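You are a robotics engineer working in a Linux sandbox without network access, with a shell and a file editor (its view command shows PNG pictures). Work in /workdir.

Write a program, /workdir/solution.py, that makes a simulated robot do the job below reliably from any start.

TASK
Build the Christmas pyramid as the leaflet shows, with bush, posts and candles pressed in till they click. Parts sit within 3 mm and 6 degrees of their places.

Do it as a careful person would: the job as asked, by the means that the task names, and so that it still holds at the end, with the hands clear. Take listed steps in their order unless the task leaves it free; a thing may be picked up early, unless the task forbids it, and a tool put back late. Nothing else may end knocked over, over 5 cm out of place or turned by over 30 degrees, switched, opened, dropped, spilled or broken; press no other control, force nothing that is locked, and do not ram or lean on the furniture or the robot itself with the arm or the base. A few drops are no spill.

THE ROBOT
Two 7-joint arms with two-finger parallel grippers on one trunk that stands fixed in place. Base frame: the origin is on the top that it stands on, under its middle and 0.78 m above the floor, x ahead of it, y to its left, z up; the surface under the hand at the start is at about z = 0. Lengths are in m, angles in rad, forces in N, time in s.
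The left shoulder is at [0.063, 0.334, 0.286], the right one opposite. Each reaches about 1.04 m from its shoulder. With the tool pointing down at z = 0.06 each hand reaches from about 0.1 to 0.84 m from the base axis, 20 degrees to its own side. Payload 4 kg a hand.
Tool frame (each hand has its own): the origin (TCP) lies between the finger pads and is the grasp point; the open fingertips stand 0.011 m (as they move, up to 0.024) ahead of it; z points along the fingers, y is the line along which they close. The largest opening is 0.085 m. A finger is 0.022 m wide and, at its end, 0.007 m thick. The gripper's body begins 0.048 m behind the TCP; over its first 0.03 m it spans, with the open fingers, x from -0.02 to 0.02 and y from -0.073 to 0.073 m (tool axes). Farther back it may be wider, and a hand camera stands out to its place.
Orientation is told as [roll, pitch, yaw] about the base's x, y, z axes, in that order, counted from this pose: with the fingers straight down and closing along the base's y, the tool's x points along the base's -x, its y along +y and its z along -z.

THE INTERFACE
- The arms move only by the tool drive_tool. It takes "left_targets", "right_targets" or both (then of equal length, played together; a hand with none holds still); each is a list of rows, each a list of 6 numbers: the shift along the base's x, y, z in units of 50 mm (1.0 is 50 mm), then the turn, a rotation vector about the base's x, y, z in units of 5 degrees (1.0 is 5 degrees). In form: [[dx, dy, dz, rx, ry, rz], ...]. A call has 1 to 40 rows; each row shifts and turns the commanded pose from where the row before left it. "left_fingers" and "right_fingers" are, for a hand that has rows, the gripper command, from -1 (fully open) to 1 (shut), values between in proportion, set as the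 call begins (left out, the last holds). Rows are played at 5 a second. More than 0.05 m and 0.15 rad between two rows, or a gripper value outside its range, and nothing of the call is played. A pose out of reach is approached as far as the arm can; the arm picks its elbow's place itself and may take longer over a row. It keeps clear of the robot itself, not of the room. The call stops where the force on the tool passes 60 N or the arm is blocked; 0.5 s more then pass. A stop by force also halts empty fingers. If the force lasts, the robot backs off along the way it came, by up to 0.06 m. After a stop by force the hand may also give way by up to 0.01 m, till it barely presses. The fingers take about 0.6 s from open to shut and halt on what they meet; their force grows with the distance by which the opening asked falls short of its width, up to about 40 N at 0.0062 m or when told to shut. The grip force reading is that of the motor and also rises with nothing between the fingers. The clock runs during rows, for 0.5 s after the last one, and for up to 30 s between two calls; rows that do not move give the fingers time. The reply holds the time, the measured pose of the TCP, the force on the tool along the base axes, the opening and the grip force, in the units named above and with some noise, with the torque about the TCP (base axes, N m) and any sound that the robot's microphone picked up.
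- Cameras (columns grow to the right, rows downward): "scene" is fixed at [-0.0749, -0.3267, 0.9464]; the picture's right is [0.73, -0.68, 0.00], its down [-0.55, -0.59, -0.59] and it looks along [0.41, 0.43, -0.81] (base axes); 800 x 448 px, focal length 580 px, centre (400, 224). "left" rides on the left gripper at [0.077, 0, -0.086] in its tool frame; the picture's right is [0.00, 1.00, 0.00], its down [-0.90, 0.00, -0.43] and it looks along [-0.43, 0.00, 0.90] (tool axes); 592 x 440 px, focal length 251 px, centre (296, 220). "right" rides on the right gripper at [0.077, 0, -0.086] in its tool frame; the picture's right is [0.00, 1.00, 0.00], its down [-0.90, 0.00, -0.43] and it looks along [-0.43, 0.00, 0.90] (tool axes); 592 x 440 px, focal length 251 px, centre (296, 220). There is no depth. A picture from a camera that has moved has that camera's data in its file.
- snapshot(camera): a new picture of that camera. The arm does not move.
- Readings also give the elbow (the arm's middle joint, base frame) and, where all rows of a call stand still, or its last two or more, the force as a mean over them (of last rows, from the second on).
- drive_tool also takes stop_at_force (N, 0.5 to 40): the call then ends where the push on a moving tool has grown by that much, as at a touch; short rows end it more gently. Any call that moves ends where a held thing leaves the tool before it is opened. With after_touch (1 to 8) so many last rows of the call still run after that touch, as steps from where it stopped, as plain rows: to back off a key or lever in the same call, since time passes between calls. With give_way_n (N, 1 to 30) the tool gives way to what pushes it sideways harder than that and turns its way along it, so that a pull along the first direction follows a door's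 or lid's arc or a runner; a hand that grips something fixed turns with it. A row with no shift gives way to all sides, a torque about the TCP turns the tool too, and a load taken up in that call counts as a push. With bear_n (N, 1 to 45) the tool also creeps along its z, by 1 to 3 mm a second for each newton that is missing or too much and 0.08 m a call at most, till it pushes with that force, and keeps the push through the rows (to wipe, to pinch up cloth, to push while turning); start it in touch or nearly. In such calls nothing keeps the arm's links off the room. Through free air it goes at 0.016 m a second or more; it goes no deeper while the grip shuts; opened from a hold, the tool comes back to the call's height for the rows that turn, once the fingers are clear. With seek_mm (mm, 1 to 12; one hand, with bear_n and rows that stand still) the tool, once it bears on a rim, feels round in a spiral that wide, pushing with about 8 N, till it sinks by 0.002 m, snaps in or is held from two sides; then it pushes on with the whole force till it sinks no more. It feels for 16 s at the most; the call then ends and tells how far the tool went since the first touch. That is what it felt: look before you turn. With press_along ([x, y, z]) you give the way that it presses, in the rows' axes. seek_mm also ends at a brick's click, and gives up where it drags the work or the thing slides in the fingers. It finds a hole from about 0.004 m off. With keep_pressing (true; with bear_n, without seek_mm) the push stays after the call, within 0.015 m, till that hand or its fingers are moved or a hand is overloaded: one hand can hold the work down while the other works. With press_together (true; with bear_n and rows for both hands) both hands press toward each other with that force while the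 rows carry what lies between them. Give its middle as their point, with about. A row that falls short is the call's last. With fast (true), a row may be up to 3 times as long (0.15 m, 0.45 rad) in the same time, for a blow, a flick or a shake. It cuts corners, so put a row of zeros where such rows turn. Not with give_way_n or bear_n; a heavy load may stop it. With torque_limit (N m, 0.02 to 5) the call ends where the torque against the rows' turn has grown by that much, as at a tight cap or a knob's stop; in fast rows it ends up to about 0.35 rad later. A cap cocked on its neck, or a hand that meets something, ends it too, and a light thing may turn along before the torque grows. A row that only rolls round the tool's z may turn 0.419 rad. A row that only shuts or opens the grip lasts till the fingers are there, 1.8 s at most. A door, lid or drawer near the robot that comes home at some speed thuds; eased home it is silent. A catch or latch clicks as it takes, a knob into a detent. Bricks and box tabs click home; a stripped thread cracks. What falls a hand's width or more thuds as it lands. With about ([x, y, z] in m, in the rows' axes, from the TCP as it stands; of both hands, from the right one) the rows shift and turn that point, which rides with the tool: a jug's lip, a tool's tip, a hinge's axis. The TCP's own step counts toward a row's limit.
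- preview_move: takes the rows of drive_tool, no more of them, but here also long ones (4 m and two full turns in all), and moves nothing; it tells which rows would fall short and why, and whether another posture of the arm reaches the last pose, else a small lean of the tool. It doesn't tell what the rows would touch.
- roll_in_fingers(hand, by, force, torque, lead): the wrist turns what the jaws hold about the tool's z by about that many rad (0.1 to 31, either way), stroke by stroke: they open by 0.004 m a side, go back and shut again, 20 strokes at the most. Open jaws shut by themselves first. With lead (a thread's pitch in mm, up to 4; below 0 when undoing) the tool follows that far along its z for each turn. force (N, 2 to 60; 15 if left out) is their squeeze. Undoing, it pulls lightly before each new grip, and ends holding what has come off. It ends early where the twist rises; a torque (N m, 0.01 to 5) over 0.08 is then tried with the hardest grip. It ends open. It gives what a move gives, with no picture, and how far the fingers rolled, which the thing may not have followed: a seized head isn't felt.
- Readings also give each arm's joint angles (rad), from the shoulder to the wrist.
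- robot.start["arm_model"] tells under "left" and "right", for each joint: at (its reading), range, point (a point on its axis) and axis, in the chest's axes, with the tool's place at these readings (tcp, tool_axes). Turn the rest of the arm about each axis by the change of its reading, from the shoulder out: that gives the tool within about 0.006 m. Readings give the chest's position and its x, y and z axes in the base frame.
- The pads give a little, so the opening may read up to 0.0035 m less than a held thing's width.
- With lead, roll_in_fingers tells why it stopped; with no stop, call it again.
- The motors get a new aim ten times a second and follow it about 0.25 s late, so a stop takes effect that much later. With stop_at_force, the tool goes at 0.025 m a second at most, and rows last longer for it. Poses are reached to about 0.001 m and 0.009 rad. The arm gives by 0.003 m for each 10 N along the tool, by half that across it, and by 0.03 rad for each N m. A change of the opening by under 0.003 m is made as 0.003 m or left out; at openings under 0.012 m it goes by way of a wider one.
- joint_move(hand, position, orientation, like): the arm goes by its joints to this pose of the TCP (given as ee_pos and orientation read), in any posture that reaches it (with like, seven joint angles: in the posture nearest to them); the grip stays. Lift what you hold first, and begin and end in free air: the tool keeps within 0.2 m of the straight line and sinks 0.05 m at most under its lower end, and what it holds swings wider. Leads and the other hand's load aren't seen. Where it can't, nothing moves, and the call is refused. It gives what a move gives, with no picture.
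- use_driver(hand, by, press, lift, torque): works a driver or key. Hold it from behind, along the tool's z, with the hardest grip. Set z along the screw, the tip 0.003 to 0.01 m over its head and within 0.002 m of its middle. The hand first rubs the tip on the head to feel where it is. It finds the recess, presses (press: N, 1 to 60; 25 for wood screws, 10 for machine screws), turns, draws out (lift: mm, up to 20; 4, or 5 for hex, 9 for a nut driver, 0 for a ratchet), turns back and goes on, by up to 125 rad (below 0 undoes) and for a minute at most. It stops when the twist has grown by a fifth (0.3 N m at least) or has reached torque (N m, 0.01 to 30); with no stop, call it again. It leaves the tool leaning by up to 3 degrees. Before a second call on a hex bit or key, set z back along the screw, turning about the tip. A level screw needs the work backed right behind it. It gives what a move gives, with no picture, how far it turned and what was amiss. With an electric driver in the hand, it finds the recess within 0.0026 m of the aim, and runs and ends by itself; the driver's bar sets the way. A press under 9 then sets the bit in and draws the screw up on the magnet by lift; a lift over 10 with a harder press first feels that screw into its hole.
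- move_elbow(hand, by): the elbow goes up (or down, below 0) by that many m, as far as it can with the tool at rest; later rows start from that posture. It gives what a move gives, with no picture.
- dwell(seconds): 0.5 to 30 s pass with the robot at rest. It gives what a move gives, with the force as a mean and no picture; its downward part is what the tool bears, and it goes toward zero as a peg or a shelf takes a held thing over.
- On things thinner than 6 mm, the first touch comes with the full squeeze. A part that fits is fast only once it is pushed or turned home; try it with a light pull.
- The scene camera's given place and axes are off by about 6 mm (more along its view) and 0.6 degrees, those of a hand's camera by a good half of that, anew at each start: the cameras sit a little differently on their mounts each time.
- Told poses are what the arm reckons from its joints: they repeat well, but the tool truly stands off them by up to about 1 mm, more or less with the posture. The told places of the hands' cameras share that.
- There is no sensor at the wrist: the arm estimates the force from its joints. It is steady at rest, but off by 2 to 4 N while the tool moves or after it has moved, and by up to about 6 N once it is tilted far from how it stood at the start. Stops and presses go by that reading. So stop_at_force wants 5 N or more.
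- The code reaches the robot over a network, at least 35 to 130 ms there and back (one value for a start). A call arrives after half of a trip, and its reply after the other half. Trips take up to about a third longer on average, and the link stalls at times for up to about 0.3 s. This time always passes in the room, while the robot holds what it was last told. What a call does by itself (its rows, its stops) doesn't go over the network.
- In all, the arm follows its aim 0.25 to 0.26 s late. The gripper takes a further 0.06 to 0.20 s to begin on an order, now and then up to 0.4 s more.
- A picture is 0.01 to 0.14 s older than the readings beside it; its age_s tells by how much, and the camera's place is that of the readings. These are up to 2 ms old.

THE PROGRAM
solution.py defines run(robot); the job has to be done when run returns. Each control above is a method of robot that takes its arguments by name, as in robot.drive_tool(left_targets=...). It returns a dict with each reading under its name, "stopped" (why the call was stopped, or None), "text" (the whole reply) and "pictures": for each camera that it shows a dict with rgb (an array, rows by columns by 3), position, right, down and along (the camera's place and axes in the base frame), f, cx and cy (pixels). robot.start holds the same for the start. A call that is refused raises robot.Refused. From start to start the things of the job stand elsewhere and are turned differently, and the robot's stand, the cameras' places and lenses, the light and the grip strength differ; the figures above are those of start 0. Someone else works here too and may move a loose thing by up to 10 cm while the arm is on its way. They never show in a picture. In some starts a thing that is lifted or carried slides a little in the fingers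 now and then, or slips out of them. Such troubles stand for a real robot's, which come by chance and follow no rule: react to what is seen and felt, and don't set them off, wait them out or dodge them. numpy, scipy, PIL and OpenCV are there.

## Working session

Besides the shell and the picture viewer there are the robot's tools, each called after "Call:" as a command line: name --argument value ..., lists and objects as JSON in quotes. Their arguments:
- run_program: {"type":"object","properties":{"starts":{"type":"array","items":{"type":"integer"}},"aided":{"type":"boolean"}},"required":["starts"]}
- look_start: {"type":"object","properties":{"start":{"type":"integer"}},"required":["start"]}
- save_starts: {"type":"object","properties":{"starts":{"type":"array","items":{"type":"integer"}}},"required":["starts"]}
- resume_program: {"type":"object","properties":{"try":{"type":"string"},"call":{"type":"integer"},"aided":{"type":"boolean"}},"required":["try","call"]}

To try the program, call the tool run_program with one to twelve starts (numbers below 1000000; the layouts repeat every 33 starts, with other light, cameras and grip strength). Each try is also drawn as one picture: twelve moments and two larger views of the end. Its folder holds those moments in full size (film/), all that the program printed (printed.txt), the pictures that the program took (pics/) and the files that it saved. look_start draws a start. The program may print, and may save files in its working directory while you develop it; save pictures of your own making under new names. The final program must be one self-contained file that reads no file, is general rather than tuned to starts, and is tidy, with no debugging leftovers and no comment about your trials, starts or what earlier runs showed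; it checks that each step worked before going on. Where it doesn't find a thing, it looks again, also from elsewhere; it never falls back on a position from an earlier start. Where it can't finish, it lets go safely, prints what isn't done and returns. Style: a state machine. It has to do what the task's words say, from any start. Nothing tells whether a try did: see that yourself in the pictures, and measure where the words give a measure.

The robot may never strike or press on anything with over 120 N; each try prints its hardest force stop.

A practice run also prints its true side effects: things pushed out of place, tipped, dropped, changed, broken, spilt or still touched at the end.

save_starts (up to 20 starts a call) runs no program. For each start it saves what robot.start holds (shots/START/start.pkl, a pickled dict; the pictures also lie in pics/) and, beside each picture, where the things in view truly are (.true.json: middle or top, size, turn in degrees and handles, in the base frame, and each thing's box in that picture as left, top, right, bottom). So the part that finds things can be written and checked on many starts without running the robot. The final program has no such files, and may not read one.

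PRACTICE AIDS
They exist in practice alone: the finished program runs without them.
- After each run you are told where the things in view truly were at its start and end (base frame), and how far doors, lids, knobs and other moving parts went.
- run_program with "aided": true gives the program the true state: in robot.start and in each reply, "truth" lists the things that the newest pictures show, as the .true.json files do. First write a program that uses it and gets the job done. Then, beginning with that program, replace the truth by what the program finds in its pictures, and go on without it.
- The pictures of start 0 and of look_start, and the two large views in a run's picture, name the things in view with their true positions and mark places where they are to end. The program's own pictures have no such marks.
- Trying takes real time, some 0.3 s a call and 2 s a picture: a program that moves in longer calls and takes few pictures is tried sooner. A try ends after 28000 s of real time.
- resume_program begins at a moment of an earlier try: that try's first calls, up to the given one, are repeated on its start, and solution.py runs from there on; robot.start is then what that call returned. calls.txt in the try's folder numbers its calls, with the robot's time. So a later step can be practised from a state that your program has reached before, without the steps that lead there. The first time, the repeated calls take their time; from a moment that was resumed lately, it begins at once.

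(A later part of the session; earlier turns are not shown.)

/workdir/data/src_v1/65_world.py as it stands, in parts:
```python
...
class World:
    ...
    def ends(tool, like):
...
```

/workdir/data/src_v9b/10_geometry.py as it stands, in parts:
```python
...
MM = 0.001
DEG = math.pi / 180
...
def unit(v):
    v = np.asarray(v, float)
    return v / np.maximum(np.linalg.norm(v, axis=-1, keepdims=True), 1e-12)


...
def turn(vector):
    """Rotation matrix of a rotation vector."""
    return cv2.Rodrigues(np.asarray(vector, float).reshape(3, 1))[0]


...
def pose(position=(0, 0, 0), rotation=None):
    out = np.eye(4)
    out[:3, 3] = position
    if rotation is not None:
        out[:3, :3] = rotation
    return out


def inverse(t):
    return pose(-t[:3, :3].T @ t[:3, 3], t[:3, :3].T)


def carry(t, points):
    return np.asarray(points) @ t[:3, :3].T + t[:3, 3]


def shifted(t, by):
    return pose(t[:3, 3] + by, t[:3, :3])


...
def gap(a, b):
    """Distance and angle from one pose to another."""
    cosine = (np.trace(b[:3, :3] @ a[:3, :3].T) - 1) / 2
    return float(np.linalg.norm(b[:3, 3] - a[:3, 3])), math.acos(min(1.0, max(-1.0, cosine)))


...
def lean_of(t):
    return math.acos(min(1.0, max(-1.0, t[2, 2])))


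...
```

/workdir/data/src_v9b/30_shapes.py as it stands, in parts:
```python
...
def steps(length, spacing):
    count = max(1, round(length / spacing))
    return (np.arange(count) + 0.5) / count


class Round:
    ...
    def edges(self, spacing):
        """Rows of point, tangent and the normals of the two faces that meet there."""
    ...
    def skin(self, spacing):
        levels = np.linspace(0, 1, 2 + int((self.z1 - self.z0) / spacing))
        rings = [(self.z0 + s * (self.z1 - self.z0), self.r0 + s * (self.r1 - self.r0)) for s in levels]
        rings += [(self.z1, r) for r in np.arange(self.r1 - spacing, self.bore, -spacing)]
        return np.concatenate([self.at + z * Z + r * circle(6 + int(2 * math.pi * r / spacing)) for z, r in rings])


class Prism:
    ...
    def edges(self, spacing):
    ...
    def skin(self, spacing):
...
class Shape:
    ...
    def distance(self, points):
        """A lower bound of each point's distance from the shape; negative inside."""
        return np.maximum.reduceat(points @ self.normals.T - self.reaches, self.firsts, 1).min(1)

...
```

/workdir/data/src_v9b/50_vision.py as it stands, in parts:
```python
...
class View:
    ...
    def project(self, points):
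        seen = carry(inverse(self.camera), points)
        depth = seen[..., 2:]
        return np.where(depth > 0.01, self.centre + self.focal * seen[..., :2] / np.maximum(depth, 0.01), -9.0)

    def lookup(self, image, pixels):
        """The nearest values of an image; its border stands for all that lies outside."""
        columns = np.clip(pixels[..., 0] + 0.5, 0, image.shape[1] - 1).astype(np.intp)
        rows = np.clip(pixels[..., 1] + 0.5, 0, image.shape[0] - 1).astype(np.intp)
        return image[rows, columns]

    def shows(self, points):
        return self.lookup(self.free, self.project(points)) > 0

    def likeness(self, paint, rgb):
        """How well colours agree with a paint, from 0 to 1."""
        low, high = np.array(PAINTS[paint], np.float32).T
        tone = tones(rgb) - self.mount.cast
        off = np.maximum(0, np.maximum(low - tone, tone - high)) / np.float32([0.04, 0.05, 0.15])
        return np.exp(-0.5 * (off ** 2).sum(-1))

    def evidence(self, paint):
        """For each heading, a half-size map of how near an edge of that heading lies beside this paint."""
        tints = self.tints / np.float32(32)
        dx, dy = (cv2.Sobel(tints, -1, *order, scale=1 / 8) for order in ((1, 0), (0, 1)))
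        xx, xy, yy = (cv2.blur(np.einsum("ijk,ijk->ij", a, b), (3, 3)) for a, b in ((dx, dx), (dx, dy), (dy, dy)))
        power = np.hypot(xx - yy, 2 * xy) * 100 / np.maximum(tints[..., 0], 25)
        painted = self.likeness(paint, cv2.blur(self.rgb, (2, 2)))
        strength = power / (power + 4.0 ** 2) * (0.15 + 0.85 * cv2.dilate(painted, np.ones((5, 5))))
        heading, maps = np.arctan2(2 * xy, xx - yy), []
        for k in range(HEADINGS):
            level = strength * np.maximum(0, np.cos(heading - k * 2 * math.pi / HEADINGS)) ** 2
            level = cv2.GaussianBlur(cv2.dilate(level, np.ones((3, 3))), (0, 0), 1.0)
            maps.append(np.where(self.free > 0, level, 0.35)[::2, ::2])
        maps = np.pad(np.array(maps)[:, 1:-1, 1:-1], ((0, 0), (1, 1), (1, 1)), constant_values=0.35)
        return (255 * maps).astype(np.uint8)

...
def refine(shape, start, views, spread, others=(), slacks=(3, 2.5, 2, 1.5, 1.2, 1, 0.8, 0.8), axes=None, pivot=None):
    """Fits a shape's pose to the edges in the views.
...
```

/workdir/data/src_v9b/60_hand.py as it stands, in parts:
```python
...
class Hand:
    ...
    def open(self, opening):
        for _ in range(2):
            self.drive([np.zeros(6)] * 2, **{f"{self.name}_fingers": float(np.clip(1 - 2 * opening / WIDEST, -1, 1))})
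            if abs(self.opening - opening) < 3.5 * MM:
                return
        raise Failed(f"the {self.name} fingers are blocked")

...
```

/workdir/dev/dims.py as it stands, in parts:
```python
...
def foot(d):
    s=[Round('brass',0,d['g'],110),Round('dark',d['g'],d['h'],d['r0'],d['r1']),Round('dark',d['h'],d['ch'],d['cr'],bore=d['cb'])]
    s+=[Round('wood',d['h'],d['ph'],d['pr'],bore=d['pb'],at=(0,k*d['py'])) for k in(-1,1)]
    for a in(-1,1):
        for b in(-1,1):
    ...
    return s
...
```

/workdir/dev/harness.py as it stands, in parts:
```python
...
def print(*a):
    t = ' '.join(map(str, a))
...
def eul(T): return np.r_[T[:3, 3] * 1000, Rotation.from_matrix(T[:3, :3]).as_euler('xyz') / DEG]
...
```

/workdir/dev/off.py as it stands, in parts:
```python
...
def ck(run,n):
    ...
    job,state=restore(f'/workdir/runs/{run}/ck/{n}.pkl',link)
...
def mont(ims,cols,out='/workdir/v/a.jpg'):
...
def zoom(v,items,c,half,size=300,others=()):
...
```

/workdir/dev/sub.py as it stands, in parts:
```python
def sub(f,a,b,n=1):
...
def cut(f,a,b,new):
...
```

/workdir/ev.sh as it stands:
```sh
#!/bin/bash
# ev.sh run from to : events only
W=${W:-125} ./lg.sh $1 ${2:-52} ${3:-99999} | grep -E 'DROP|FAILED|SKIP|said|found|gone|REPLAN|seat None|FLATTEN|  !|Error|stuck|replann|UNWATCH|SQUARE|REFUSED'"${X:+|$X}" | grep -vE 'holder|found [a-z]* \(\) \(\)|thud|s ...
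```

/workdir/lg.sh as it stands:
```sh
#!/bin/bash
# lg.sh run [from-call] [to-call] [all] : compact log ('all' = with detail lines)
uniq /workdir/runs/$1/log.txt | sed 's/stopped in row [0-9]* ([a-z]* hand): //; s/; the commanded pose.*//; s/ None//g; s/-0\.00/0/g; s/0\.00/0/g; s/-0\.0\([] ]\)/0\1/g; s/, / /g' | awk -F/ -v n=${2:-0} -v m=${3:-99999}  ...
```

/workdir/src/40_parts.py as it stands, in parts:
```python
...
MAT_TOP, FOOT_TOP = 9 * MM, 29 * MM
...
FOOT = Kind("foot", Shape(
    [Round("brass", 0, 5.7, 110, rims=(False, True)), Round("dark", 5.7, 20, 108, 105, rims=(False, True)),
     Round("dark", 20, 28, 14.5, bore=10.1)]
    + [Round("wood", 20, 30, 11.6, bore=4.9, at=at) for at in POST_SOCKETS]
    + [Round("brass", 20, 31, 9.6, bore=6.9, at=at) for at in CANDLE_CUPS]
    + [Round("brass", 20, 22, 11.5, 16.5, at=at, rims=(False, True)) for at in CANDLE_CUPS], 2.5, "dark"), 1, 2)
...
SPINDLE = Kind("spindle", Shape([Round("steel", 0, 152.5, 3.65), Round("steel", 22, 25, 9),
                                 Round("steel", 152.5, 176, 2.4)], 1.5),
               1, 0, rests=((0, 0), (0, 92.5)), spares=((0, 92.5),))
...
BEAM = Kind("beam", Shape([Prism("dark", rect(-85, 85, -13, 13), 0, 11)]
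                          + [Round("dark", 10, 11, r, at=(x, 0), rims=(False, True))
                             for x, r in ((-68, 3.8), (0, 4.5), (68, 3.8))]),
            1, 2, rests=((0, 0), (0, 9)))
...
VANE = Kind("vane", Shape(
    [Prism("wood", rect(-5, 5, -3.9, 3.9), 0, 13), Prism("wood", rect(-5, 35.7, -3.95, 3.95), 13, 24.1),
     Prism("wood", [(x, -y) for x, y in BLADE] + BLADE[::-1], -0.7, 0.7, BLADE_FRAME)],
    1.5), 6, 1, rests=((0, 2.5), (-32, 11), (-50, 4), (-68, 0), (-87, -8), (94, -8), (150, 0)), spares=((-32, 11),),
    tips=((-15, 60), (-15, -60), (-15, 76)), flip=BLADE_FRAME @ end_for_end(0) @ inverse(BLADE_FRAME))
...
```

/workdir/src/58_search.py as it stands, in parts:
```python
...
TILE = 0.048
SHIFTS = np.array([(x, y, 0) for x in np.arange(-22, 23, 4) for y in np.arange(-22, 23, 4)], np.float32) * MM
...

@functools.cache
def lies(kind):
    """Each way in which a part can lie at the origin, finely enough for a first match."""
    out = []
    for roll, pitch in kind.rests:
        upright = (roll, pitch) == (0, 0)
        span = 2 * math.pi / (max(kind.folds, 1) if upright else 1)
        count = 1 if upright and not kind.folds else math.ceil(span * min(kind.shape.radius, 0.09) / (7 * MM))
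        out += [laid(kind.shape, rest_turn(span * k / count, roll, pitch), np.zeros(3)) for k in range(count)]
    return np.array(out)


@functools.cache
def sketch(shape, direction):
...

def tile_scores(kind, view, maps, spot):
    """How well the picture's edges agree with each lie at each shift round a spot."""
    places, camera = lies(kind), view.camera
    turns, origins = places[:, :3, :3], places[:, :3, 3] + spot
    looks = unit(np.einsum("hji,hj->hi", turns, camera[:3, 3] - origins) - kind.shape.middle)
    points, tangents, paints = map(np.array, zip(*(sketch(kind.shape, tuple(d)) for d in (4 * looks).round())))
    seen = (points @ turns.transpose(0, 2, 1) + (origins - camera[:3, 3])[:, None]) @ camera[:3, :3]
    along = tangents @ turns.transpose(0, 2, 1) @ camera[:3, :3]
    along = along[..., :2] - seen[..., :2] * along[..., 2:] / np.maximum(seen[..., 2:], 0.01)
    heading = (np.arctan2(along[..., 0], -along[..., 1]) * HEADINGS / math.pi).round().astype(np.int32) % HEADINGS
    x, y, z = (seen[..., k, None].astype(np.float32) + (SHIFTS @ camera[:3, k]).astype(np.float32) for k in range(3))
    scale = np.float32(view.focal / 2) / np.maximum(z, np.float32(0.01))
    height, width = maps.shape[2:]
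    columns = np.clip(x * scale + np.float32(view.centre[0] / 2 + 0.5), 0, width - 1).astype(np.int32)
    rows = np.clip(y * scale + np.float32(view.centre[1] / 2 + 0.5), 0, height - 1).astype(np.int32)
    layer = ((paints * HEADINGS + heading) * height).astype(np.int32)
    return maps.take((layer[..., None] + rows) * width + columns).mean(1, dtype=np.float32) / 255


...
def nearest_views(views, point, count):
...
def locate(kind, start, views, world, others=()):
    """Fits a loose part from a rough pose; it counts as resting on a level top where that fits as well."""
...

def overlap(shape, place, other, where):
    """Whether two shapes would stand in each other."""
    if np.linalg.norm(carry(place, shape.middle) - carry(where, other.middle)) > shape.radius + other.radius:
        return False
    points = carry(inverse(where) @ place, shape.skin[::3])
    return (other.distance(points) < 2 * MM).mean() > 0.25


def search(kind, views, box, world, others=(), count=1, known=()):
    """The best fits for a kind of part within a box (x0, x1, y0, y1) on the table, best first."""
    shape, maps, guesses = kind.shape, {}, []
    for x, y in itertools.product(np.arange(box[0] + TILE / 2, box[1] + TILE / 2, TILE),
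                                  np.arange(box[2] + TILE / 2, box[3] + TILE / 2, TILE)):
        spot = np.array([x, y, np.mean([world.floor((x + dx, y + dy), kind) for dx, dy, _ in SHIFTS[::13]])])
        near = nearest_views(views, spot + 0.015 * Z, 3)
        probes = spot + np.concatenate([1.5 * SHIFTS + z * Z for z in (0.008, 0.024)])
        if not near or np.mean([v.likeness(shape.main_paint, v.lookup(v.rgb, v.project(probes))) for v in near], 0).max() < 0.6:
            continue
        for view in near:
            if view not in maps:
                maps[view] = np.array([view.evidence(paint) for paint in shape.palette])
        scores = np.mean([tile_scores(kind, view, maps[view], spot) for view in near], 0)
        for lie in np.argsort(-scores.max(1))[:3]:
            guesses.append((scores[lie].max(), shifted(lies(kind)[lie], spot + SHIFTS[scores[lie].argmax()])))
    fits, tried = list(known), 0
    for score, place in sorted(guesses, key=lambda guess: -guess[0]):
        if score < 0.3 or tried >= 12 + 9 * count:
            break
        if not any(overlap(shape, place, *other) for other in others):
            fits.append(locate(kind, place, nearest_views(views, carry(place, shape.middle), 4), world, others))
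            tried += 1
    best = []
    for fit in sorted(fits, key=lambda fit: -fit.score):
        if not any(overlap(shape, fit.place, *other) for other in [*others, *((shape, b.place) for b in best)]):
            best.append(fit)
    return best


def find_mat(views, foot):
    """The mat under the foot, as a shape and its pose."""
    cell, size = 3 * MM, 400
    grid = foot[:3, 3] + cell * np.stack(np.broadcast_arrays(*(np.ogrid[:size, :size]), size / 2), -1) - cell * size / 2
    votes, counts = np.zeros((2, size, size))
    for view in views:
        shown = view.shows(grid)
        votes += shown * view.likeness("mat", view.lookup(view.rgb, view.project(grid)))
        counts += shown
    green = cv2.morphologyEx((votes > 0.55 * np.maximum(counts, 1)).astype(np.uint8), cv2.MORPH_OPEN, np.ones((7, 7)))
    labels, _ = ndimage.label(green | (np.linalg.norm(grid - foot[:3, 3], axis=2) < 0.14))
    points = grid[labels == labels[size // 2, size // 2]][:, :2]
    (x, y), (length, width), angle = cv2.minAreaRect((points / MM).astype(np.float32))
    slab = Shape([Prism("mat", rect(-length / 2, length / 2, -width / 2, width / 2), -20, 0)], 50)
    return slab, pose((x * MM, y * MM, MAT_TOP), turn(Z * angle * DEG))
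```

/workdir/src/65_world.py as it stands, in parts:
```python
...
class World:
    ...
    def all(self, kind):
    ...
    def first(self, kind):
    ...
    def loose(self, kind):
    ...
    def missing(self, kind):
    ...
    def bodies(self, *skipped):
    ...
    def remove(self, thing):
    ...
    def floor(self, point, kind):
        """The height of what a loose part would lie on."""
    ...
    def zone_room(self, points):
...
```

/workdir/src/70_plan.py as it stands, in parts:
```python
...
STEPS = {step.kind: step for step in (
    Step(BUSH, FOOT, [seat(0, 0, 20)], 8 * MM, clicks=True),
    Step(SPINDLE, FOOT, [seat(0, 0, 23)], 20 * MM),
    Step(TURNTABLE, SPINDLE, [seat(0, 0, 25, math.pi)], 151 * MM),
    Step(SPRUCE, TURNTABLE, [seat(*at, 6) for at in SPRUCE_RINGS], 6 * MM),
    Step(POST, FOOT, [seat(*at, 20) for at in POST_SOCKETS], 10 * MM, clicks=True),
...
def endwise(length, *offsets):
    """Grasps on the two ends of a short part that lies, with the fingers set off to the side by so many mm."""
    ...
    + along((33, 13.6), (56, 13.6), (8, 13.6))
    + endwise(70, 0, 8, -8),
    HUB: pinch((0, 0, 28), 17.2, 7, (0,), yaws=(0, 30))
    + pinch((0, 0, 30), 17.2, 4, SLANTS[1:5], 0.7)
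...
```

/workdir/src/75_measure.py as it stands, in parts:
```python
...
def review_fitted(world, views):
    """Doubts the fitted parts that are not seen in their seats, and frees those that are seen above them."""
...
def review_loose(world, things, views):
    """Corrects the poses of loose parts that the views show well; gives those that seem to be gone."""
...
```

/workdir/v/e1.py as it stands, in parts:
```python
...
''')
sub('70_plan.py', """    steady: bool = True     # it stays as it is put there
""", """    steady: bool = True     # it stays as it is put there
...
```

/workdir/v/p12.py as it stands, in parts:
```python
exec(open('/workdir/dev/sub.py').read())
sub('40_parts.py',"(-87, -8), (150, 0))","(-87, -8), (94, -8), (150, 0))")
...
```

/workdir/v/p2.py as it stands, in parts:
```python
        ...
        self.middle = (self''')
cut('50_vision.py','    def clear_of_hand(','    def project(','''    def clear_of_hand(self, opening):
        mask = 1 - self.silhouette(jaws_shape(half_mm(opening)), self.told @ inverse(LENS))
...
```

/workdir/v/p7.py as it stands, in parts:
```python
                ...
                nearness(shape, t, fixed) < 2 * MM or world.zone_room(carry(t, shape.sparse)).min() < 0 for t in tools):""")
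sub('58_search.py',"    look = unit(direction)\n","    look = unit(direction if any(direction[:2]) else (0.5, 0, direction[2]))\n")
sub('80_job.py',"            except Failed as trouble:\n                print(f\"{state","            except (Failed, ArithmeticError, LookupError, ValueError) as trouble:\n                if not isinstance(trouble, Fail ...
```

View /workdir/v/a.jpg

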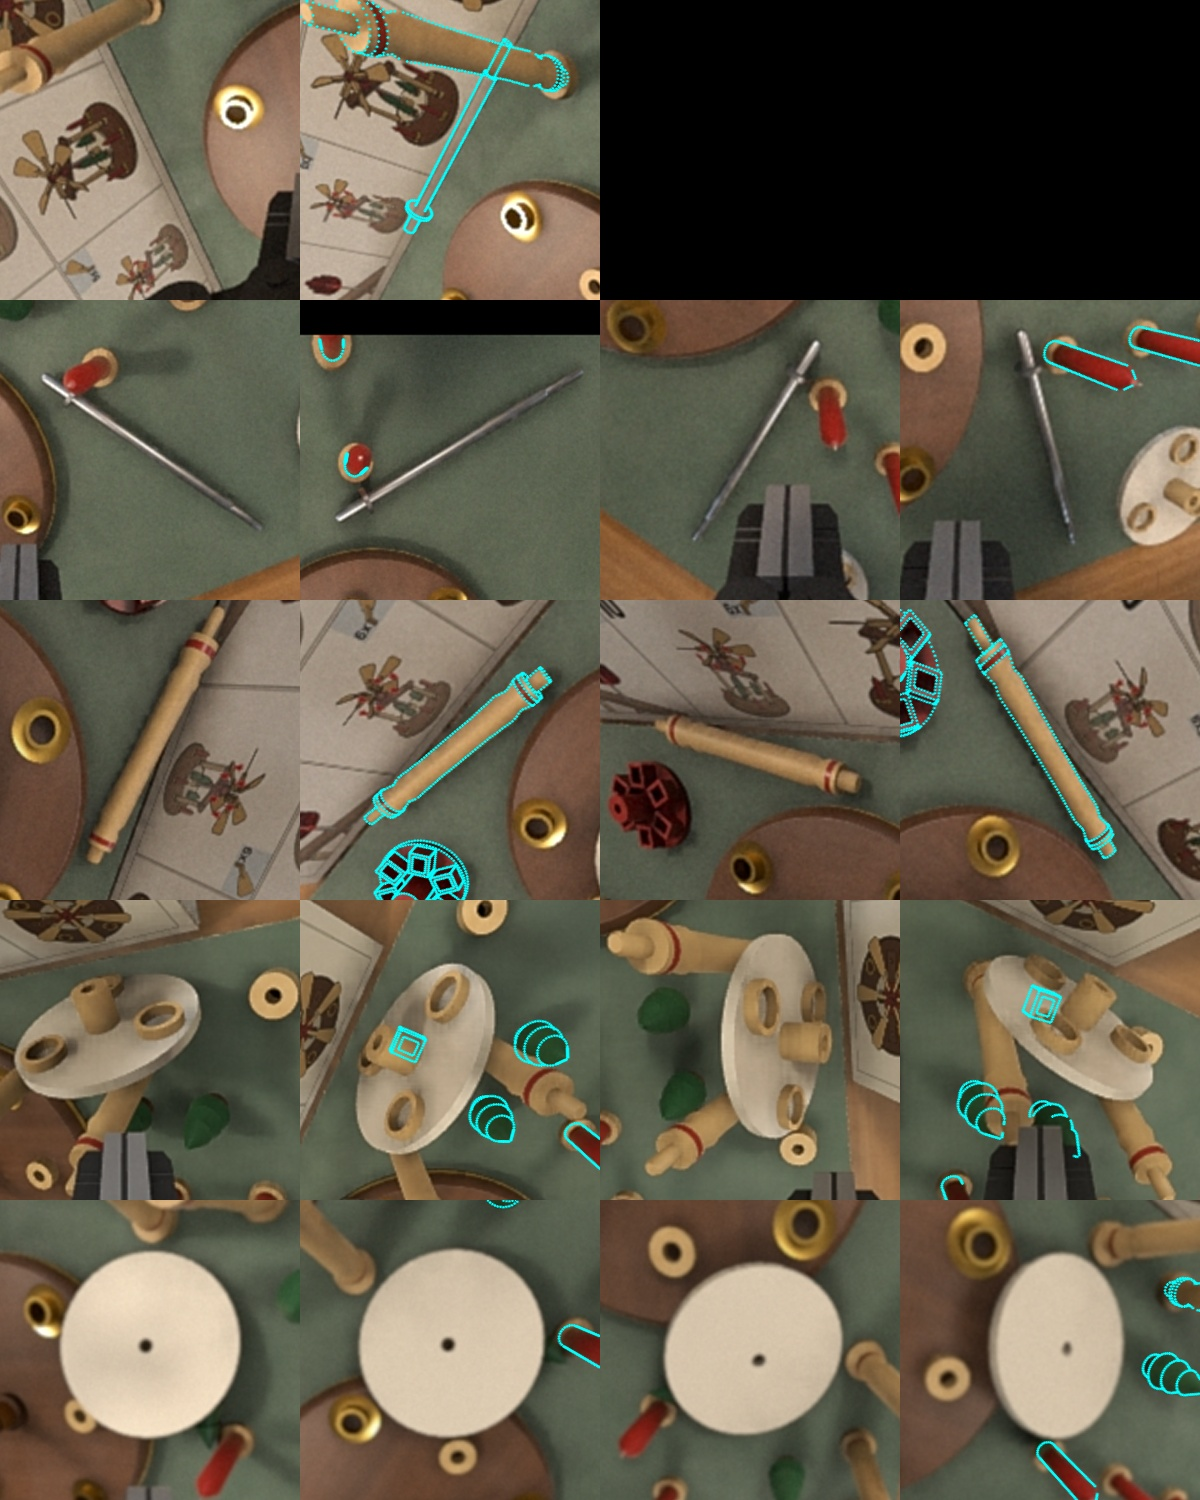

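```bash
cd /workdir && echo == 300; W=130 ./ev.sh 035_start300 160 400 | head -16; echo == 301; W=130 ./ev.sh 035_start301 310 | head -36; echo == 306; W=130 ./ev.sh 035_start306 90 700 | head -24;  echo == 304; W=130 ./ev.sh 035_start304 650 | head -24
```

```text
== 300
162/313 DROP turntable [267.6 -157.5 152.7 4.8 -68.9 -156.9]
173/343 gone spruce 0.05 410.71 [219.9 -135.8 10.7 0.0 0.0 -0.5]
173/343 found turntable (0.81 0.18) ((218 -170 9 0 0 118))
258/496 found spruce (0.56) ((25 -276 16 180 83 -156))
377/680 said no way to take a spruce to its place
   x6
378/687 SKIP spruce
== 301
316/525 DROP post [322.3 -160.5 77.4 -0.1 -0.4 145.4]
327/551 found post (0.48 0.22) ((363 35 9 -5 -1 1))
332/562 FAILED APPROACH the post is not where it was
341/587 found post (0.84 0.20) ((338 -124 38 -108 87 31))
392/684 DROP beam [401.6 -35.7 286.0 -0.1 -0.1 90.2]
407/716 found beam (0.50 0.33) ((459 14 14 -26 0 129))
417/748 stuck? 0.32 [322.2 -81.7 62.0 -3.0 -0.1 -60.4]
417/748 stuck? 0.48 [379.0 -48.9 57.8 3.1 -2.0 -60.4]
417/748 found spruce (0.40) ((327 -236 23 -151 82 31))
440/789 stuck? 0.34 [320.8 -82.3 60.5 -11.4 -5.0 -59.9]
440/789 stuck? 0.32 [379.9 -47.5 64.2 4.1 -2.3 -60.6]
440/789 found spruce (0.56 0.37) ((327 -235 24 -164 81 21) (59 24 13 178 83 93))
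467/848 stuck? 0.17 [379.8 -49.1 70.0 -1.1 -1.3 -60.6]
467/848 found spruce (0.43) ((60 24 14 159 83 74))
495/901 stuck? 0.30 [379.6 -50.3 61.4 4.4 -5.9 -60.9]
495/901 found spruce (0.40) ((59 24 12 -167 85 108))
543/1005 said no way to take a beam to its place
556/1039 stuck? 0.23 [381.7 -45.3 62.6 12.1 5.5 -59.5]
577/1076 said no way to take a beam to its place
607/1138 stuck? 0.20 [380.6 -50.4 69.8 -0.9 1.7 -60.6]
607/1138 found spruce (0.44 0.05) ((59 24 13 159 83 74))
636/1194 stuck? 0.29 [379.3 -49.3 61.5 2.3 -2.2 -60.8]
636/1194 found spruce (0.43) ((59 24 13 173 84 88))
636/1194 said no way to take a beam to its place
636/1194 SKIP beam
777/1443 DROP hub [446.6 -92.4 213.2 0.2 -0.1 -89.4]
791/1477 stuck? 0.20 [379.2 -48.5 66.7 -2.7 6.3 -60.8]
799/1506 stuck? 0.49 [379.6 -49.3 57.4 -1.5 -0.2 -60.8]
799/1506 found hub (0.67 0.23) ((447 -92 29 0 0 31))
1021/1858 REFUSED it found no way there; nothing moved
1031/1881 REPLAN 5 2.23 (344 -43 224 1 -42 -72)
1048/1899 SQUARE 10.80
== 306
97/184 DROP spindle [419.5 -231.6 167.8 -0.1 0 -111.8]
108/213 gone spruce 0.06 408.68 [400.7 -231.9 10.2 0 0.0 -0.4]
108/213 found spindle (0.51 0.34) ((421 -231 10 0 0 1))
108/213 found spruce (0.63) ((382 -199 25 -159 82 32))
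218/360 UNWATCHED 0.72
234/385 gone candle 0.27 152.48 [333.9 -244.8 10.3 0 0.0 12.1]
268/460   ! drive_tool the held thing left the tool
276/488 gone candle 0.07 122.87 [333.9 -244.8 10.3 0 0.0 12.1]
276/488 found candle (0.93 0.55) ((337 -246 27 175 82 8))
276/488 found spruce (0.65 0.18) ((43 -108 17 149 83 114))
296/537 UNWATCHED 0.64
354/621   ! joint_move stopped (right hand): the held thing left the tool
364/651 found post (0.62 0.30) ((416 -241 10 0 0 5))
543/911 replanning (0.01 0.16)
553/928 FAILED GRASP the fingers missed the candle
561/945 FAILED APPROACH the candle is not where it was
570/970 found candle (0.92 0.11) ((313 -238 18 91 88 -94))
578/1000 FAILED GRASP the fingers missed the candle
586/1027 FAILED APPROACH the candle is not where it was
594/1060 found candle (0.92 0.55) ((284 -240 17 -87 87 102))
603/1089 FAILED GRASP the fingers missed the candle
611/1100 FAILED APPROACH the candle is not where it was
619/1126 found candle (0.89 0.16) ((253 -249 18 -90 81 115))
628/1149 FAILED GRASP the fingers missed the candle
== 304
656/1173 DROP vane [388.3 48.7 154.1 0.1 1.1 0.1]
669/1207 found vane (0.56 0.55) ((296 292 30 136 -4 -87))
733/1315 FAILED APPROACH the vane is not where it was
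741/1337 gone vane 0.05 725.03 [296.2 292.4 29.7 135.8 -3.8 -87.4]
741/1337 found vane (0.85 0.73 0.30) ((365 282 9 -2 3 0) (392 110 12 -85 -8 -34))
752/1365 DROP vane [485.8 -18.5 223.8 -0.4 1.3 3.1]
761/1391 found vane (0.71 0.33) ((511 -14 12 -85 -8 75))
769/1414   ! drive_tool the force on the tool passed its limit at 60 N (the readings are from after the stop)
797/1455 FLATTEN left (461 74 123 0 1 112) [392.3 109.5 11.1 -84.3 -8.3 -33.7] 
799/1462   ! drive_tool the force on the tool changed by as much as was asked
808/1486 found vane (0.83 0.25) ((387 96 10 -32 10 -26))
887/1610 said no way to take a vane to its place
   x6
944/1800 SKIP vane
```

```bash
cd /workdir && W=170 ./lg.sh 035_start306 535 612 all | grep -vE "\-\- |holder|seat\?|turntable|foot|flip|cost" | head -30; sed -n 571,580p runs/035_start306/calls.txt | cut -c1-200; ls runs/035_start306/o | grep -E "^05[4-9]|^060" | tr '\n' ' '
```

```text
535/891 ~register 0.62 165.31 [0.94 0.82 -0.90 0 0 0]
535/891 FITTED candle 0  askew 0
541/909 ~close 0.89 106.59 latest 0.89 107.19 moved [1.0 -2.9 2.8 2.2 -0.3 13.5] 
543/911 ~close 0.83 210.96 latest 0.92 104.70 moved [1.5 -7.4 2.9 -9.1 -0.7 3.3] 
543/911 replanning (0.01 0.16)
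548/920 ~close 0.72 121.49 latest 0.74 121.50 moved [0.2 1.8 0.5 1.6 -0.1 3.6] 
550/922 ~close 0.81 227.15 latest 0.89 105.72 moved [0.2 0.2 -0.1 0.5 0.0 -7.0] 
553/928 ~grasped 0 of 70 [0.57 -0.22 0.60 0.25 0.08 -0.22] [3.7 -1.1 2.9]
553/928 ~said grasp: the fingers missed the candle
553/928 FAILED GRASP the fingers missed the candle
561/945 close 0.12 105.21 latest 0.24 105.17 moved [-8.1 -9.4 -0.3 -6.9 12.7 5.6] 
561/945 ~said approach: the candle is not where it was
561/945 FAILED APPROACH the candle is not where it was
570/970 found candle (0.23 0.17) ((532 -138 6 -4 -3 1))
570/970 found candle (0.92 0.11) ((313 -238 18 91 88 -94))
573/992 ~close 0.93 105.95 latest 0.93 105.97 moved [1.59 1.78 0.02 0.64 -0.41 0] 
575/994 ~close 0.91 210.66 latest 0.90 104.68 moved [1.31 0.62 0.35 0.45 -0.40 1.56] 
578/1000 ~grasped 0 of 70 [0.64 -0.08 0.19 0.09 0.02 0.04] [7.2 6.4 18.3]
578/1000 ~said grasp: the fingers missed the candle
578/1000 FAILED GRASP the fingers missed the candle
586/1027 close 0.07 105.63 latest 0.11 105.63 moved [-0.1 1.8 -0.2 0.1 -0.6 -6.8] 
586/1027 ~said approach: the candle is not where it was
586/1027 FAILED APPROACH the candle is not where it was
594/1060 found candle () ()
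594/1060 found candle (0.92 0.55) ((284 -240 17 -87 87 102))
598/1082 ~close 0.92 104.10 latest 0.92 104.10 moved [1.0 2.0 0.2 0.0 0.3 4.4] 
600/1083 ~close 0.92 209.17 latest 0.96 105.06 moved [0.87 0.74 0.27 -0.47 0.33 3.00] 
603/1089 ~grasped 0 of 70 [0.30 0.36 -0.60 0.15 -0.09 0.30] [-2.6 8.4 20.2]
603/1089 ~said grasp: the fingers missed the candle
603/1089 FAILED GRASP the fingers missed the candle
571 980.2 s drive_tool
572 992.8 s joint_move
573 992.9 s snapshot
574 994.5 s drive_tool
575 994.6 s snapshot
576 995.7 s drive_tool
577 997.7 s drive_tool
578 1000.1 s drive_tool
579 1002.4 s drive_tool
580 1004.2 s drive_tool
0541_080_close.jpg 0543_081_close.jpg 0548_082_close.jpg 0550_083_close.jpg 0561_084_close.jpg 0570_085_seat.jpg 0570_086_seat.jpg 0570_087_seat.jpg 0570_088_seat.jpg 0570_089_seat.jpg 0570_090_seat.jpg 0573_091_close.jpg 0575_092_close.jpg 0586_093_close.jpg 0594_094_seat.jpg 0594_095_seat.jpg 0594_096_seat.jpg 0594_097_seat.jpg 0594_098_seat.jpg 0594_099_seat.jpg 0594_100_seat.jpg 0598_101_close.jpg 0600_102_close.jpg 0609_103_close.jpg grep: warning: stray \ before -
```

```bash
cd /workdir && grep -h "PLAN bush" runs/035_start30[0234]/log.txt | cut -c1-150;  W=190 ./lg.sh 035_start304 752 800 all | grep -vE " -- |holder|seat\?|turntable|foot|flip|cost" | head -20; sed -n 762,772p runs/035_start304/calls.txt | cut -c1-200 | tr '\n' ';';  W=130 ./ev.sh 035_start307 355 860 | head -30
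```

```text
50/95 PLAN bush left seat 0 cost 0.16 1.13 grasp (-4 0 40 0 -12 0) take (352 257 48 0 -12 115) 36 put (365 121 68 0 -12 -165) 36
74/177 PLAN bush left seat 0 cost 1.75 1.05 grasp (-4 0 40 0 -12 0) take (340 234 48 0 -12 104) 36 put (360 116 68 0 -12 75) 36
50/100 PLAN bush left seat 0 cost 0.19 1.13 grasp (-4 0 40 0 -12 0) take (298 267 49 0 -12 170) 36 put (364 121 69 0 -12 -165) 36
73/181 PLAN bush left seat 0 cost 0.18 1.06 grasp (-4 0 40 0 -12 0) take (299 236 49 0 -12 132) 36 put (358 116 69 0 -12 75) 36
51/95 PLAN bush right seat 0 cost 0.06 1.78 grasp (0 0 35 0 0 0) take (288 101 44 -2 3 -85) 36 put (359 -79 64 0 0 -105) 36
73/171 PLAN bush right seat None cost 1.75 1.35 grasp (21 0 24 0 62 0) take (397 -116 60 0 -28 176) 36 put (224 50 33 0 62 15) 36
92/224 PLAN bush right seat 0 cost 0.20 1.83 grasp (0 0 35 0 0 0) take (204 44 44 0 0 -30) 36 put (360 -80 64 0 0 -60) 36
60/149 PLAN bush right seat 0 cost 0.12 1.78 grasp (0 0 35 0 0 0) take (267 103 43 0 0 -104) 36 put (362 -81 64 0 0 -90) 36
82/198 PLAN bush right seat None cost 0.25 1.06 grasp (19 0 26 0 55 0) take (259 84 38 0 -31 -17) 36 put (215 -293 35 0 55 -60) 36
101/238 PLAN bush right seat 0 cost 0.40 1.94 grasp (9 0 38 0 25 0) take (214 -274 47 0 25 15) 36 put (368 -85 66 0 25 -30) 36
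752/1365 DROP vane [485.8 -18.5 223.8 -0.4 1.3 3.1]
753/1366   ! drive_tool thud
754/1368 ~said align: the vane slipped out
754/1368 FAILED ALIGN the vane slipped out
754/1368 ~-- RECOVER cpu 226 real 2151
761/1391 ~-- FIND cpu 226 real 2172
761/1391 found vane (0.71 0.33) ((511 -14 12 -85 -8 75))
764/1408 ~close 0.70 164.00 latest 0.70 164.00 moved [0.3 0.2 0.0 -4.4 -1.0 -1.4] 
766/1410 ~close 0.74 499.45 latest 0.78 308.40 moved [0.2 0.7 -0.1 -3.1 -0.8 -0.2] 
769/1414   ! drive_tool the force on the tool passed its limit at 60 N (the readings are from after the stop)
770/1415 ~grasped 8.00 of 13.00 [-0.13 -0.25 0.09 0.07 -0.24 -0.20] [-0.10 -0.60 -0.70]
771/1417 ~-- ALIGN cpu 234 real 2209
778/1432 ~onlooker (403 -270 304 -65 0 -146)
779/1432 register 0.44 346.35 [-1.24 -0.79 -0.67 0 0 0.01]
779/1432 hub 0.49 1109.01 [361.3 -79.6 182.1 0.3 0.4 -61.5] 
779/1432 grip 0.49 411.82 [0.5 -0.9 -2.1 -3.5 -3.4 0.3] slid 0.59 [-0.8 0.4 -4.4 2.1 -0.6 0.7] was  now 
779/1432 ~-- INSERT cpu 236 real 2233
780/1435 ~  miss [0.09 -0.33 0]
781/1436 ~    sink 4.50 lag 0.41 [-0.80 -0.30 0.10]
782/1437 ~    sink 9.00 lag 0.70 [-0.50 -0.50 0.20]
762 1400.2 s drive_tool;763 1408.5 s joint_move;764 1408.6 s snapshot;765 1410.2 s drive_tool;766 1410.3 s snapshot;767 1411.5 s drive_tool;768 1413.6 s drive_tool;769 1414.5 s drive_tool;770 1415.8 s drive_tool;771 1417.2 s drive_tool;772 1418.7 s drive_tool;360/716 DROP post [393.9 160.6 150.7 -0.1 0.3 124.8]
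380/776 stuck? 0.24 [380.7 152.8 60.5 1.0 1.0 -178.2]
380/776 stuck? 0.35 [327.2 120.8 69.3 -2.7 1.2 -178.2]
380/776 found spruce (0.67 0.59) ((219 104 23 176 84 67) (307 320 23 -177 84 38))
492/1035 FAILED INSERT the left hand ended 6 mm and 1 degrees short
494/1042 REPLAN 2 1.04 (387 168 99 2 57 63)
503/1060 REPLAN 2 1.76 (382 169 96 -2 42 64)
579/1145 FAILED INSERT the spruce does not go in
581/1151 REPLAN 2 1.80 (390 163 97 0 42 36)
587/1160 REPLAN 2 1.79 (386 157 97 1 42 36)
596/1181 REPLAN 0.39 (208 -157 51 1 -8 -30)
684/1328 SQUARE -4.54
851/1664 SKIP post
```

```bash
cd /workdir && sed -n 1,16p src/30_shapes.py; sed -n 105,163p src/30_shapes.py; grep -c . runs/035_start307/ck/index.txt; ls runs/035_start307/ck | sort -n | awk '$1+0>355 && $1+0<420' | tr '\n' ' '
```

```text
# ---------------------------------------------------------------- solids

SIDES = 16


def circle(count):
    angle = np.arange(count) * 2 * math.pi / count
    return np.stack([np.cos(angle), np.sin(angle), 0 * angle], 1)


def steps(length, spacing):
    count = max(1, round(length / spacing))
    return (np.arange(count) + 0.5) / count


class Shape:
    """A rigid thing made of convex solids."""

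    def __init__(self, solids, spacing=2.0, paint=None):
        self.solids, spacing = solids, spacing * MM
        edges = [(e, s.paint) for s in solids for e in s.edges(spacing)]
        flanks = [(s.flanks(spacing), s.paint) for s in solids]
        self.edges = np.concatenate([e for e, _ in edges])
        self.flanks = np.concatenate([f for f, _ in flanks])
        self.paints = np.array([p for rows, p in edges + flanks + flanks for _ in rows])
        self.palette, counts = np.unique(self.paints, return_counts=True)
        self.main_paint = paint or self.palette[counts.argmax()]
        planes = [s.planes() for s in solids]
        self.normals = np.concatenate([n for n, _ in planes])
        self.reaches = np.concatenate([r for _, r in planes])
        self.firsts = np.cumsum([0] + [len(r) for _, r in planes[:-1]])
        self.skin, self.sparse = (np.concatenate([s.skin(pitch) for s in solids]) for pitch in (5 * MM, 20 * MM))
        self.hulls = [s.skin(8 * MM) for s in solids]
        self.middle = (self.skin.min(0) + self.skin.max(0)) / 2
        self.radius = np.linalg.norm(self.skin - self.middle, axis=1).max()

    def distance(self, points):
        """A lower bound of each point's distance from the shape; negative inside."""
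        return np.maximum.reduceat(points @ self.normals.T - self.reaches, self.firsts, 1).min(1)

    def hides(self, points, eye):
        """Whether the shape stands between each point and the eye."""
        ray = eye - points
        depth = self.reaches - 0.15 * MM - points @ self.normals.T
        rate = ray @ self.normals.T
        cross = depth / np.where(abs(rate) < 1e-12, 1e-12, rate)
        enter = np.maximum.reduceat(np.where(rate < -1e-12, cross, 0), self.firsts, 1)
        leave = np.minimum.reduceat(np.where(rate < -1e-12, 1, cross), self.firsts, 1)
        return (np.maximum(enter, 0) < np.minimum(leave, 1)).any(1)

    def contour(self, eye):
        """Edge points that an eye sees, with tangents, outward directions (zero on creases) and paints."""
        point, tangent, n1, n2 = self.edges.transpose(1, 0, 2)
        front1, front2 = ((eye - point) * n1).sum(1) > 0, ((eye - point) * n2).sum(1) > 0
        points, tangents, seen = [point], [tangent], [front1 | front2]
        outward = [(n1 + n2) * (front1 != front2)[:, None]]
        axis, radius, slope = self.flanks[:, :3], self.flanks[:, 3], self.flanks[:, 4]
        look = eye - axis
        cosine = (radius - slope * look[:, 2]) / np.maximum(np.hypot(look[:, 0], look[:, 1]), 1e-9)
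        for side in (-1, 1):
            angle = np.arctan2(look[:, 1], look[:, 0]) + side * np.arccos(np.clip(cosine, -1, 1))
            out = np.stack([np.cos(angle), np.sin(angle), 0 * angle], 1)
            points.append(axis + radius[:, None] * out)
            tangents.append(unit(Z - slope[:, None] * out))
            outward.append(out + slope[:, None] * Z)
            seen.append(abs(cosine) < 1)
        points, keep = np.concatenate(points), np.flatnonzero(np.concatenate(seen))
        keep = keep[~self.hides(points[keep], eye)]
        return points[keep], np.concatenate(tangents)[keep], np.concatenate(outward)[keep], self.paints[keep]


def middles(bodies):
    """The middles of some bodies; a body is a shape with its pose."""
    return np.array([place[:3, :3] @ shape.middle + place[:3, 3] for shape, place in bodies]).reshape(-1, 3)
107
358.pkl 362.pkl 372.pkl 380.pkl 401.pkl 
```

```bash
cd /workdir && python3 - <<'E'
exec(open('dev/sub.py').read())
sub('70_plan.py','''
    + endwise(70, 0, 8, -8),''',''',''')
cut('58_search.py','''def tile_scores(''','''    looks = unit(''','''def edge_scores(shape, view, maps, places, shifts):
    """How well the picture's edges agree with a shape in each of some poses, at each of some shifts."""
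    camera, turns, origins = view.camera, places[:, :3, :3], places[:, :3, 3]
''')
sub('58_search.py','''origins) - kind.shape.middle)''','''origins) - shape.middle)''')
sub('58_search.py','''sketch(kind.shape, tuple(d))''','''sketch(shape, tuple(d))''')
sub('58_search.py','''(SHIFTS @ camera[:3, k])''','''(shifts @ camera[:3, k])''')
sub('58_search.py','''@functools.cache
def sketch(''','''@functools.cache
def tumbles(kind):
    """Each way in which a part can be turned, with its middle at the origin."""
    shape = kind.shape
    lengthwise = turn(-Y * math.pi / 2) if kind in (BEAM, VANE) else np.eye(3)
    spacing, spins = min(0.3, 9 * MM / shape.radius), np.arange(0, 2 * math.pi / kind.folds, 0.5) if kind.folds else (0,)
    rotations = [turn(Z * yaw) @ turn(Y * lean) @ turn(Z * spin) @ lengthwise for lean in steps(math.pi, spacing) * math.pi
                 for yaw in steps(2 * math.pi * math.sin(lean), spacing) * 2 * math.pi for spin in spins]
    return [pose(-rotation @ shape.middle, rotation) for rotation in rotations]


@functools.cache
def sketch(''')
cut('58_search.py','''def overlap(''','''def find_mat(''','''def overlap(shape, place, other, where):
    """Whether two shapes would stand in each other; one may well rest on the foot."""
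    if np.linalg.norm(carry(place, shape.middle) - carry(where, other.middle)) > shape.radius + other.radius:
        return False
    points = carry(place, shape.skin[::3])
    counted = points[:, 2] > (FOOT_TOP + 2.5 * MM if other is FOOT.shape and points[:, 2].min() > FOOT_TOP - 3 * MM else -1)
    return (counted & (other.distance(carry(inverse(where), points)) < 2 * MM)).mean() > 0.25


def resting_guesses(kind, views, maps, box, world):
    """Scores and poses for a part that rests on a level top."""
    shape = kind.shape
    for x, y in itertools.product(np.arange(box[0] + TILE / 2, box[1] + TILE / 2, TILE),
                                  np.arange(box[2] + TILE / 2, box[3] + TILE / 2, TILE)):
        spot = np.array([x, y, np.mean([world.floor((x + dx, y + dy), kind) for dx, dy, _ in SHIFTS[::13]])])
        near = nearest_views(views, spot + 0.015 * Z, 3)
        probes = spot + np.concatenate([1.5 * SHIFTS + z * Z for z in (0.008, 0.024)])
        if near and np.mean([view.paint_at(shape.main_paint, probes) for view in near], 0).max() > 0.6:
            places = pose(spot) @ lies(kind)
            scores = np.mean([edge_scores(shape, view, maps(view), places, SHIFTS) for view in near], 0)
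            for lie in np.argsort(-scores.max(1))[:3]:
                yield scores[lie].max(), shifted(places[lie], SHIFTS[scores[lie].argmax()])


def perched_guesses(kind, views, maps, box, world):
    """Scores and poses for a part that leans or lies on others: first its paint has to agree, then its edges."""
    shape, cell, rim = kind.shape, 4 * MM, math.ceil(kind.shape.radius / (4 * MM)) + 1
    grid = np.stack(np.mgrid[box[0]:box[1]:cell, box[2]:box[3]:cell, cell:0.17:cell], -1)
    shown = [view.shows(grid) for view in views]
    votes = sum(seen * view.paint_at(shape.main_paint, grid) for view, seen in zip(views, shown)) / np.maximum(sum(shown), 2)
    points = grid[votes > 0.5]
    free = np.min([other.distance(carry(inverse(where), points)) for other, where in [world.mat, *world.bodies()]], 0) > 2 * MM
    votes[votes > 0.5] *= free & (world.zone_room(points) > -5 * MM) & (points[:, 2] > MAT_TOP)
    votes = np.pad(ndimage.maximum_filter(votes, 3) > 0.5, rim)
    strides, inner = np.array(votes.strides), (slice(rim, -rim),) * 3
    painted_cells = ndimage.binary_dilation(votes, iterations=3)[inner]
    cells, middle = (np.argwhere(painted_cells) + rim) @ strides, grid[painted_cells]
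    probes, _, paints = sketch(shape, (1, 1, 3))
    probes = probes[shape.palette[paints] == shape.main_paint][::3]
    for place in tumbles(kind):
        alive, misses = np.arange(len(cells)), np.zeros(len(cells), np.int8)
        for offset in (carry(place, probes) / cell).round().astype(int) @ strides:
            misses = misses + ~votes.ravel()[cells[alive] + offset]
            alive, misses = alive[misses <= len(probes) // 5], misses[misses <= len(probes) // 5]
        if len(alive):
            centre = middle[alive].mean(0)
            places, shifts = shifted(place, centre)[None], middle[alive] - centre
            scores = np.mean([edge_scores(shape, view, maps(view), places, shifts)[0] for view in views], 0)
            yield scores.max(), shifted(places[0], shifts[scores.argmax()])


def endless(kind, fit, views, others):
    """Whether a fit of the spindle lies along a mere stripe, which goes on beyond its ends."""
    slid = (refine(kind.shape, fit.place @ pose(way * Z), views, [0.7 * MM] * 3 + [0.5 * DEG] * 3, others, (1.5, 1, 0.8))
            for way in (0, 0.05, -0.05))
    scores = [f.score for f in slid]; log('endless?', scores, eul(fit.place), detail=True)  #dev
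    return max(scores[1:]) > 0.88 * scores[0]


def search(kind, views, box, world, others=(), count=1, known=(), guess=resting_guesses):
    """The best fits for a kind of part within a box (x0, x1, y0, y1) on the table, best first."""
    shape, fits, tried = kind.shape, list(known), []
    maps = functools.cache(lambda view: np.array([view.evidence(paint) for paint in shape.palette]))
    for score, place in sorted(guess(kind, views, maps, box, world), key=lambda guess: -guess[0]):
        if score < 0.3 or len(tried) >= 12 + 9 * count:
            break
        repeats = sum(gap(place, other)[0] < 0.012 for other in tried)
        if repeats < 5 and not any(overlap(shape, place, *other) for other in others):
            near = nearest_views(views, carry(place, shape.middle), 4)
            fits.append(locate(kind, place, near, world, others))
            tried.append(place)
            if kind is SPINDLE and fits[-1].score > 0.3 and endless(kind, fits[-1], near, others):
                fits[-1].score /= 2
    best = []
    for fit in sorted(fits, key=lambda fit: -fit.score):
        if not any(overlap(shape, fit.place, *other) for other in [*others, *((shape, b.place) for b in best)]):
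            best.append(fit)
    return best


''')
sub('58_search.py','''view.likeness("mat", view.lookup(view.rgb, view.project(grid)))''','''view.paint_at("mat", grid)''')
sub('50_vision.py','''    def evidence(self''','''    def paint_at(self, paint, points):
        """How well the colours at some points in the room agree with a paint."""
        return self.likeness(paint, self.lookup(self.rgb, self.project(points)))

    def evidence(self''')
E
./build.sh dev; cat > v/t46.py <<'E'
# run:ck:kind[:p] search test
exec(open('/workdir/dev/off.py').read())
import warnings; warnings.simplefilter('ignore')
K={k.name:k for k in STEPS}; ims=[]
_log=log
def log(*a,detail=False):
    if a[0] in os.environ.get('L',''): _log(*a)
for a in sys.argv[1:]:
    run,n,k,*p=a.split(':'); job,st=ck(run,int(n)); w=job.world; kind=K[k]; views=job.views
    review_fitted(w,views)
    for t in review_loose(w,[t for t in w.things if not t.parent and t.kind is not FOOT],views): w.remove(t)
    if not w.missing(kind): w.remove(w.loose(kind)[-1])
    t0=time.process_time(); others=w.bodies(*[t for t in w.all(kind) if t.doubted])
    fits=search(kind,views,job.box,w,others,1,(),perched_guesses if p else resting_guesses)
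    builtins.print(a,len(views),[(round(f.score,2),carry(f.place,kind.shape.middle*1000/1000).round(3).tolist(),round(lean_of(f.place)/DEG)) for f in fits[:3]],'%.0fs'%(time.process_time()-t0))
    if fits:
        c=carry(fits[0].place,kind.shape.middle); vs=nearest_views(views,c,2); ims+=[zoom(v,[(kind.shape,fits[0].place)],c,max(.05,kind.shape.radius*1.2)) for v in vs]
if ims: mont(ims,4)
E
L='endless?' python3 v/t46.py 035_start308:70:bush 035_start305:107:spindle 035_start311:107:spindle 035_start309:116:spindle 2>&1 | cut -c1-200 | awk '!s[substr($0,1,40)]++' | head -40
```

```text
2851 solution.py
035_start308:70:bush 4 [(np.float64(0.28), [0.292, 0.02, 0.04], 90)] 0s
endless? (0.46 0.37 0.25) [355.1 -13.9 21.5 94.0 52.2 -70.9]
endless? (0.44 0.31 0.23) [355.4 -15.9 16.4 92.7 71.5 -72.5]
endless? (0.60 0.55 0.65) [507.7 28.1 11.6 -1.3 87.8 90.1]
endless? (0.46 0.39 0.50) [508.6 160.4 10.3 -175.3 87.6 -86.6]
endless? (0.47 0.31 0.37) [187.8 -61.9 15.7 82.1 70.0 99.1]
endless? (0.61 0.58 0.60) [507.1 8.4 12.7 72.4 85.6 163.4]
endless? (0.58 0.50 0.60) [507.0 64.5 12.7 -46.2 88.5 44.6]
endless? (0.58 0.58 0.56) [505.5 201.6 15.3 -174.6 89.1 95.7]
endless? (0.61 0.58 0.56) [506.7 177.0 13.2 -10.2 89.2 -100.8]
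endless? (0.58 0.60 0.55) [507.1 239.1 12.7 -8.3 89.9 -98.5]
endless? (0.57 0.61 0.54) [506.6 214.5 13.7 -115.8 89.8 154.0]
endless? (0.61 0.57 0.56) [506.6 176.8 13.4 65.4 88.1 -25.2]
endless? (0.58 0.60 0.55) [507.4 239.3 12.3 65.4 89.5 -24.9]
endless? (0.53 0.56 0.42) [500.7 306.1 21.1 167.2 84.5 80.9]
endless? (0.50 0.49 0.43) [508.6 314.1 10.0 145.2 87.2 56.6]
endless? (0.38 0.26 0.28) [353.9 -22.2 17.5 94.8 70.2 -72.4]
endless? (0.39 0.35 0.31) [163.4 -69.2 17.4 90.7 66.1 107.3]
endless? (0.43 0.32 0.40) [332.9 -18.5 21.2 96.0 61.6 -68.0]
endless? (0.47 0.36 0.27) [354.9 -14.1 19.0 98.6 78.4 -65.9]
endless? (0.40 0.31 0.35) [333.1 -19.8 19.3 96.0 68.9 -68.6]
035_start305:107:spindle 4 [(np.float64(0.52), [0.271, -0.038, 0.018], 92), (np.float64(0.31), [0.506, 0.089, 0.014], 89), (np.float64(0.26), [0.506, 0.219, 0.013], 95)] 4s
endless? (0.53 0.32 0.39) [238.4 66.8 21.5 99.2 53.1 -84.4]
endless? (0.53 0.32 0.39) [238.2 67.0 21.6 104.7 67.0 -78.3]
endless? (0.57 0.55 0.57) [508.9 39.2 10.7 -132.6 86.2 -44.7]
endless? (0.41 0.37 0.27) [45.1 73.4 3.6 -74.6 70.0 -77.4]
endless? (0.53 0.31 0.39) [238.8 67.3 22.6 99.8 55.4 -83.6]
endless? (0.51 0.51 0.51) [513.3 211.9 5.8 -45.4 85.5 -138.3]
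endless? (0.56 0.50 0.57) [510.3 95.0 9.3 -116.4 86.1 -27.8]
endless? (0.52 0.52 0.52) [511.0 211.9 8.9 -153.1 88.3 117.7]
endless? (0.51 0.50 0.42) [509.6 323.6 10.5 174.1 87.5 85.9]
endless? (0.46 0.35 0.32) [61.7 71.3 6.3 -70.6 75.8 -72.3]
endless? (0.57 0.59 0.53) [506.4 175.0 15.0 178.9 88.9 89.2]
endless? (0.49 0.52 0.48) [510.2 295.0 9.7 178.7 88.0 90.2]
endless? (0.52 0.51 0.49) [510.5 269.5 9.2 179.7 88.4 91.0]
endless? (0.50 0.50 0.41) [509.9 324.4 10.1 -179.2 87.7 92.5]
endless? (0.41 0.47 0.28) [282.7 65.4 25.8 114.9 77.0 -67.6]
endless? (0.53 0.51 0.48) [509.9 263.1 9.4 -176.5 88.2 95.2]
endless? (0.50 0.50 0.42) [510.1 324.8 9.9 178.6 87.8 90.2]
endless? (0.66 0.56 0.58) [507.7 120.7 12.9 115.5 84.8 26.7]
```

```bash
cd /workdir && sed -i 's/> 0.88 \* scores\[0\]/> 0.84 * scores[0]/' src/58_search.py && ./build.sh dev && python3 v/t46.py 035_start308:70:bush:p 035_start311:107:spindle 035_start309:116:spindle 035_start303:199:turntable:p 035_start304:207:turntable:p 035_start307:380:post:p 2>&1 | sed 's/np.float64//g' | cut -c1-200
```

```text
2851 solution.py
035_start308:70:bush:p 4 [((0.61), [0.424, -0.087, 0.051], 2)] 3s
035_start311:107:spindle 4 [((0.54), [0.151, 0.07, 0.013], 96), ((0.33), [0.51, 0.033, 0.009], 92), ((0.28), [0.513, 0.183, 0.007], 92)] 3s
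035_start309:116:spindle 4 [((0.27), [0.51, -0.174, 0.007], 93), ((0.26), [0.509, -0.203, 0.016], 93)] 4s
035_start303:199:turntable:p 4 [((0.7), [0.482, -0.246, 0.062], 70), ((0.34), [0.546, -0.096, 0.149], 78), ((0.32), [0.543, -0.107, 0.052], 119)] 11s
035_start304:207:turntable:p 4 [((0.71), [0.401, -0.202, 0.026], 158), ((0.28), [0.404, -0.203, 0.037], 171), ((0.22), [0.572, -0.315, 0.053], 80)] 9s
035_start307:380:post:p 4 [((0.76), [0.383, 0.149, 0.074], 88)] 15s
```

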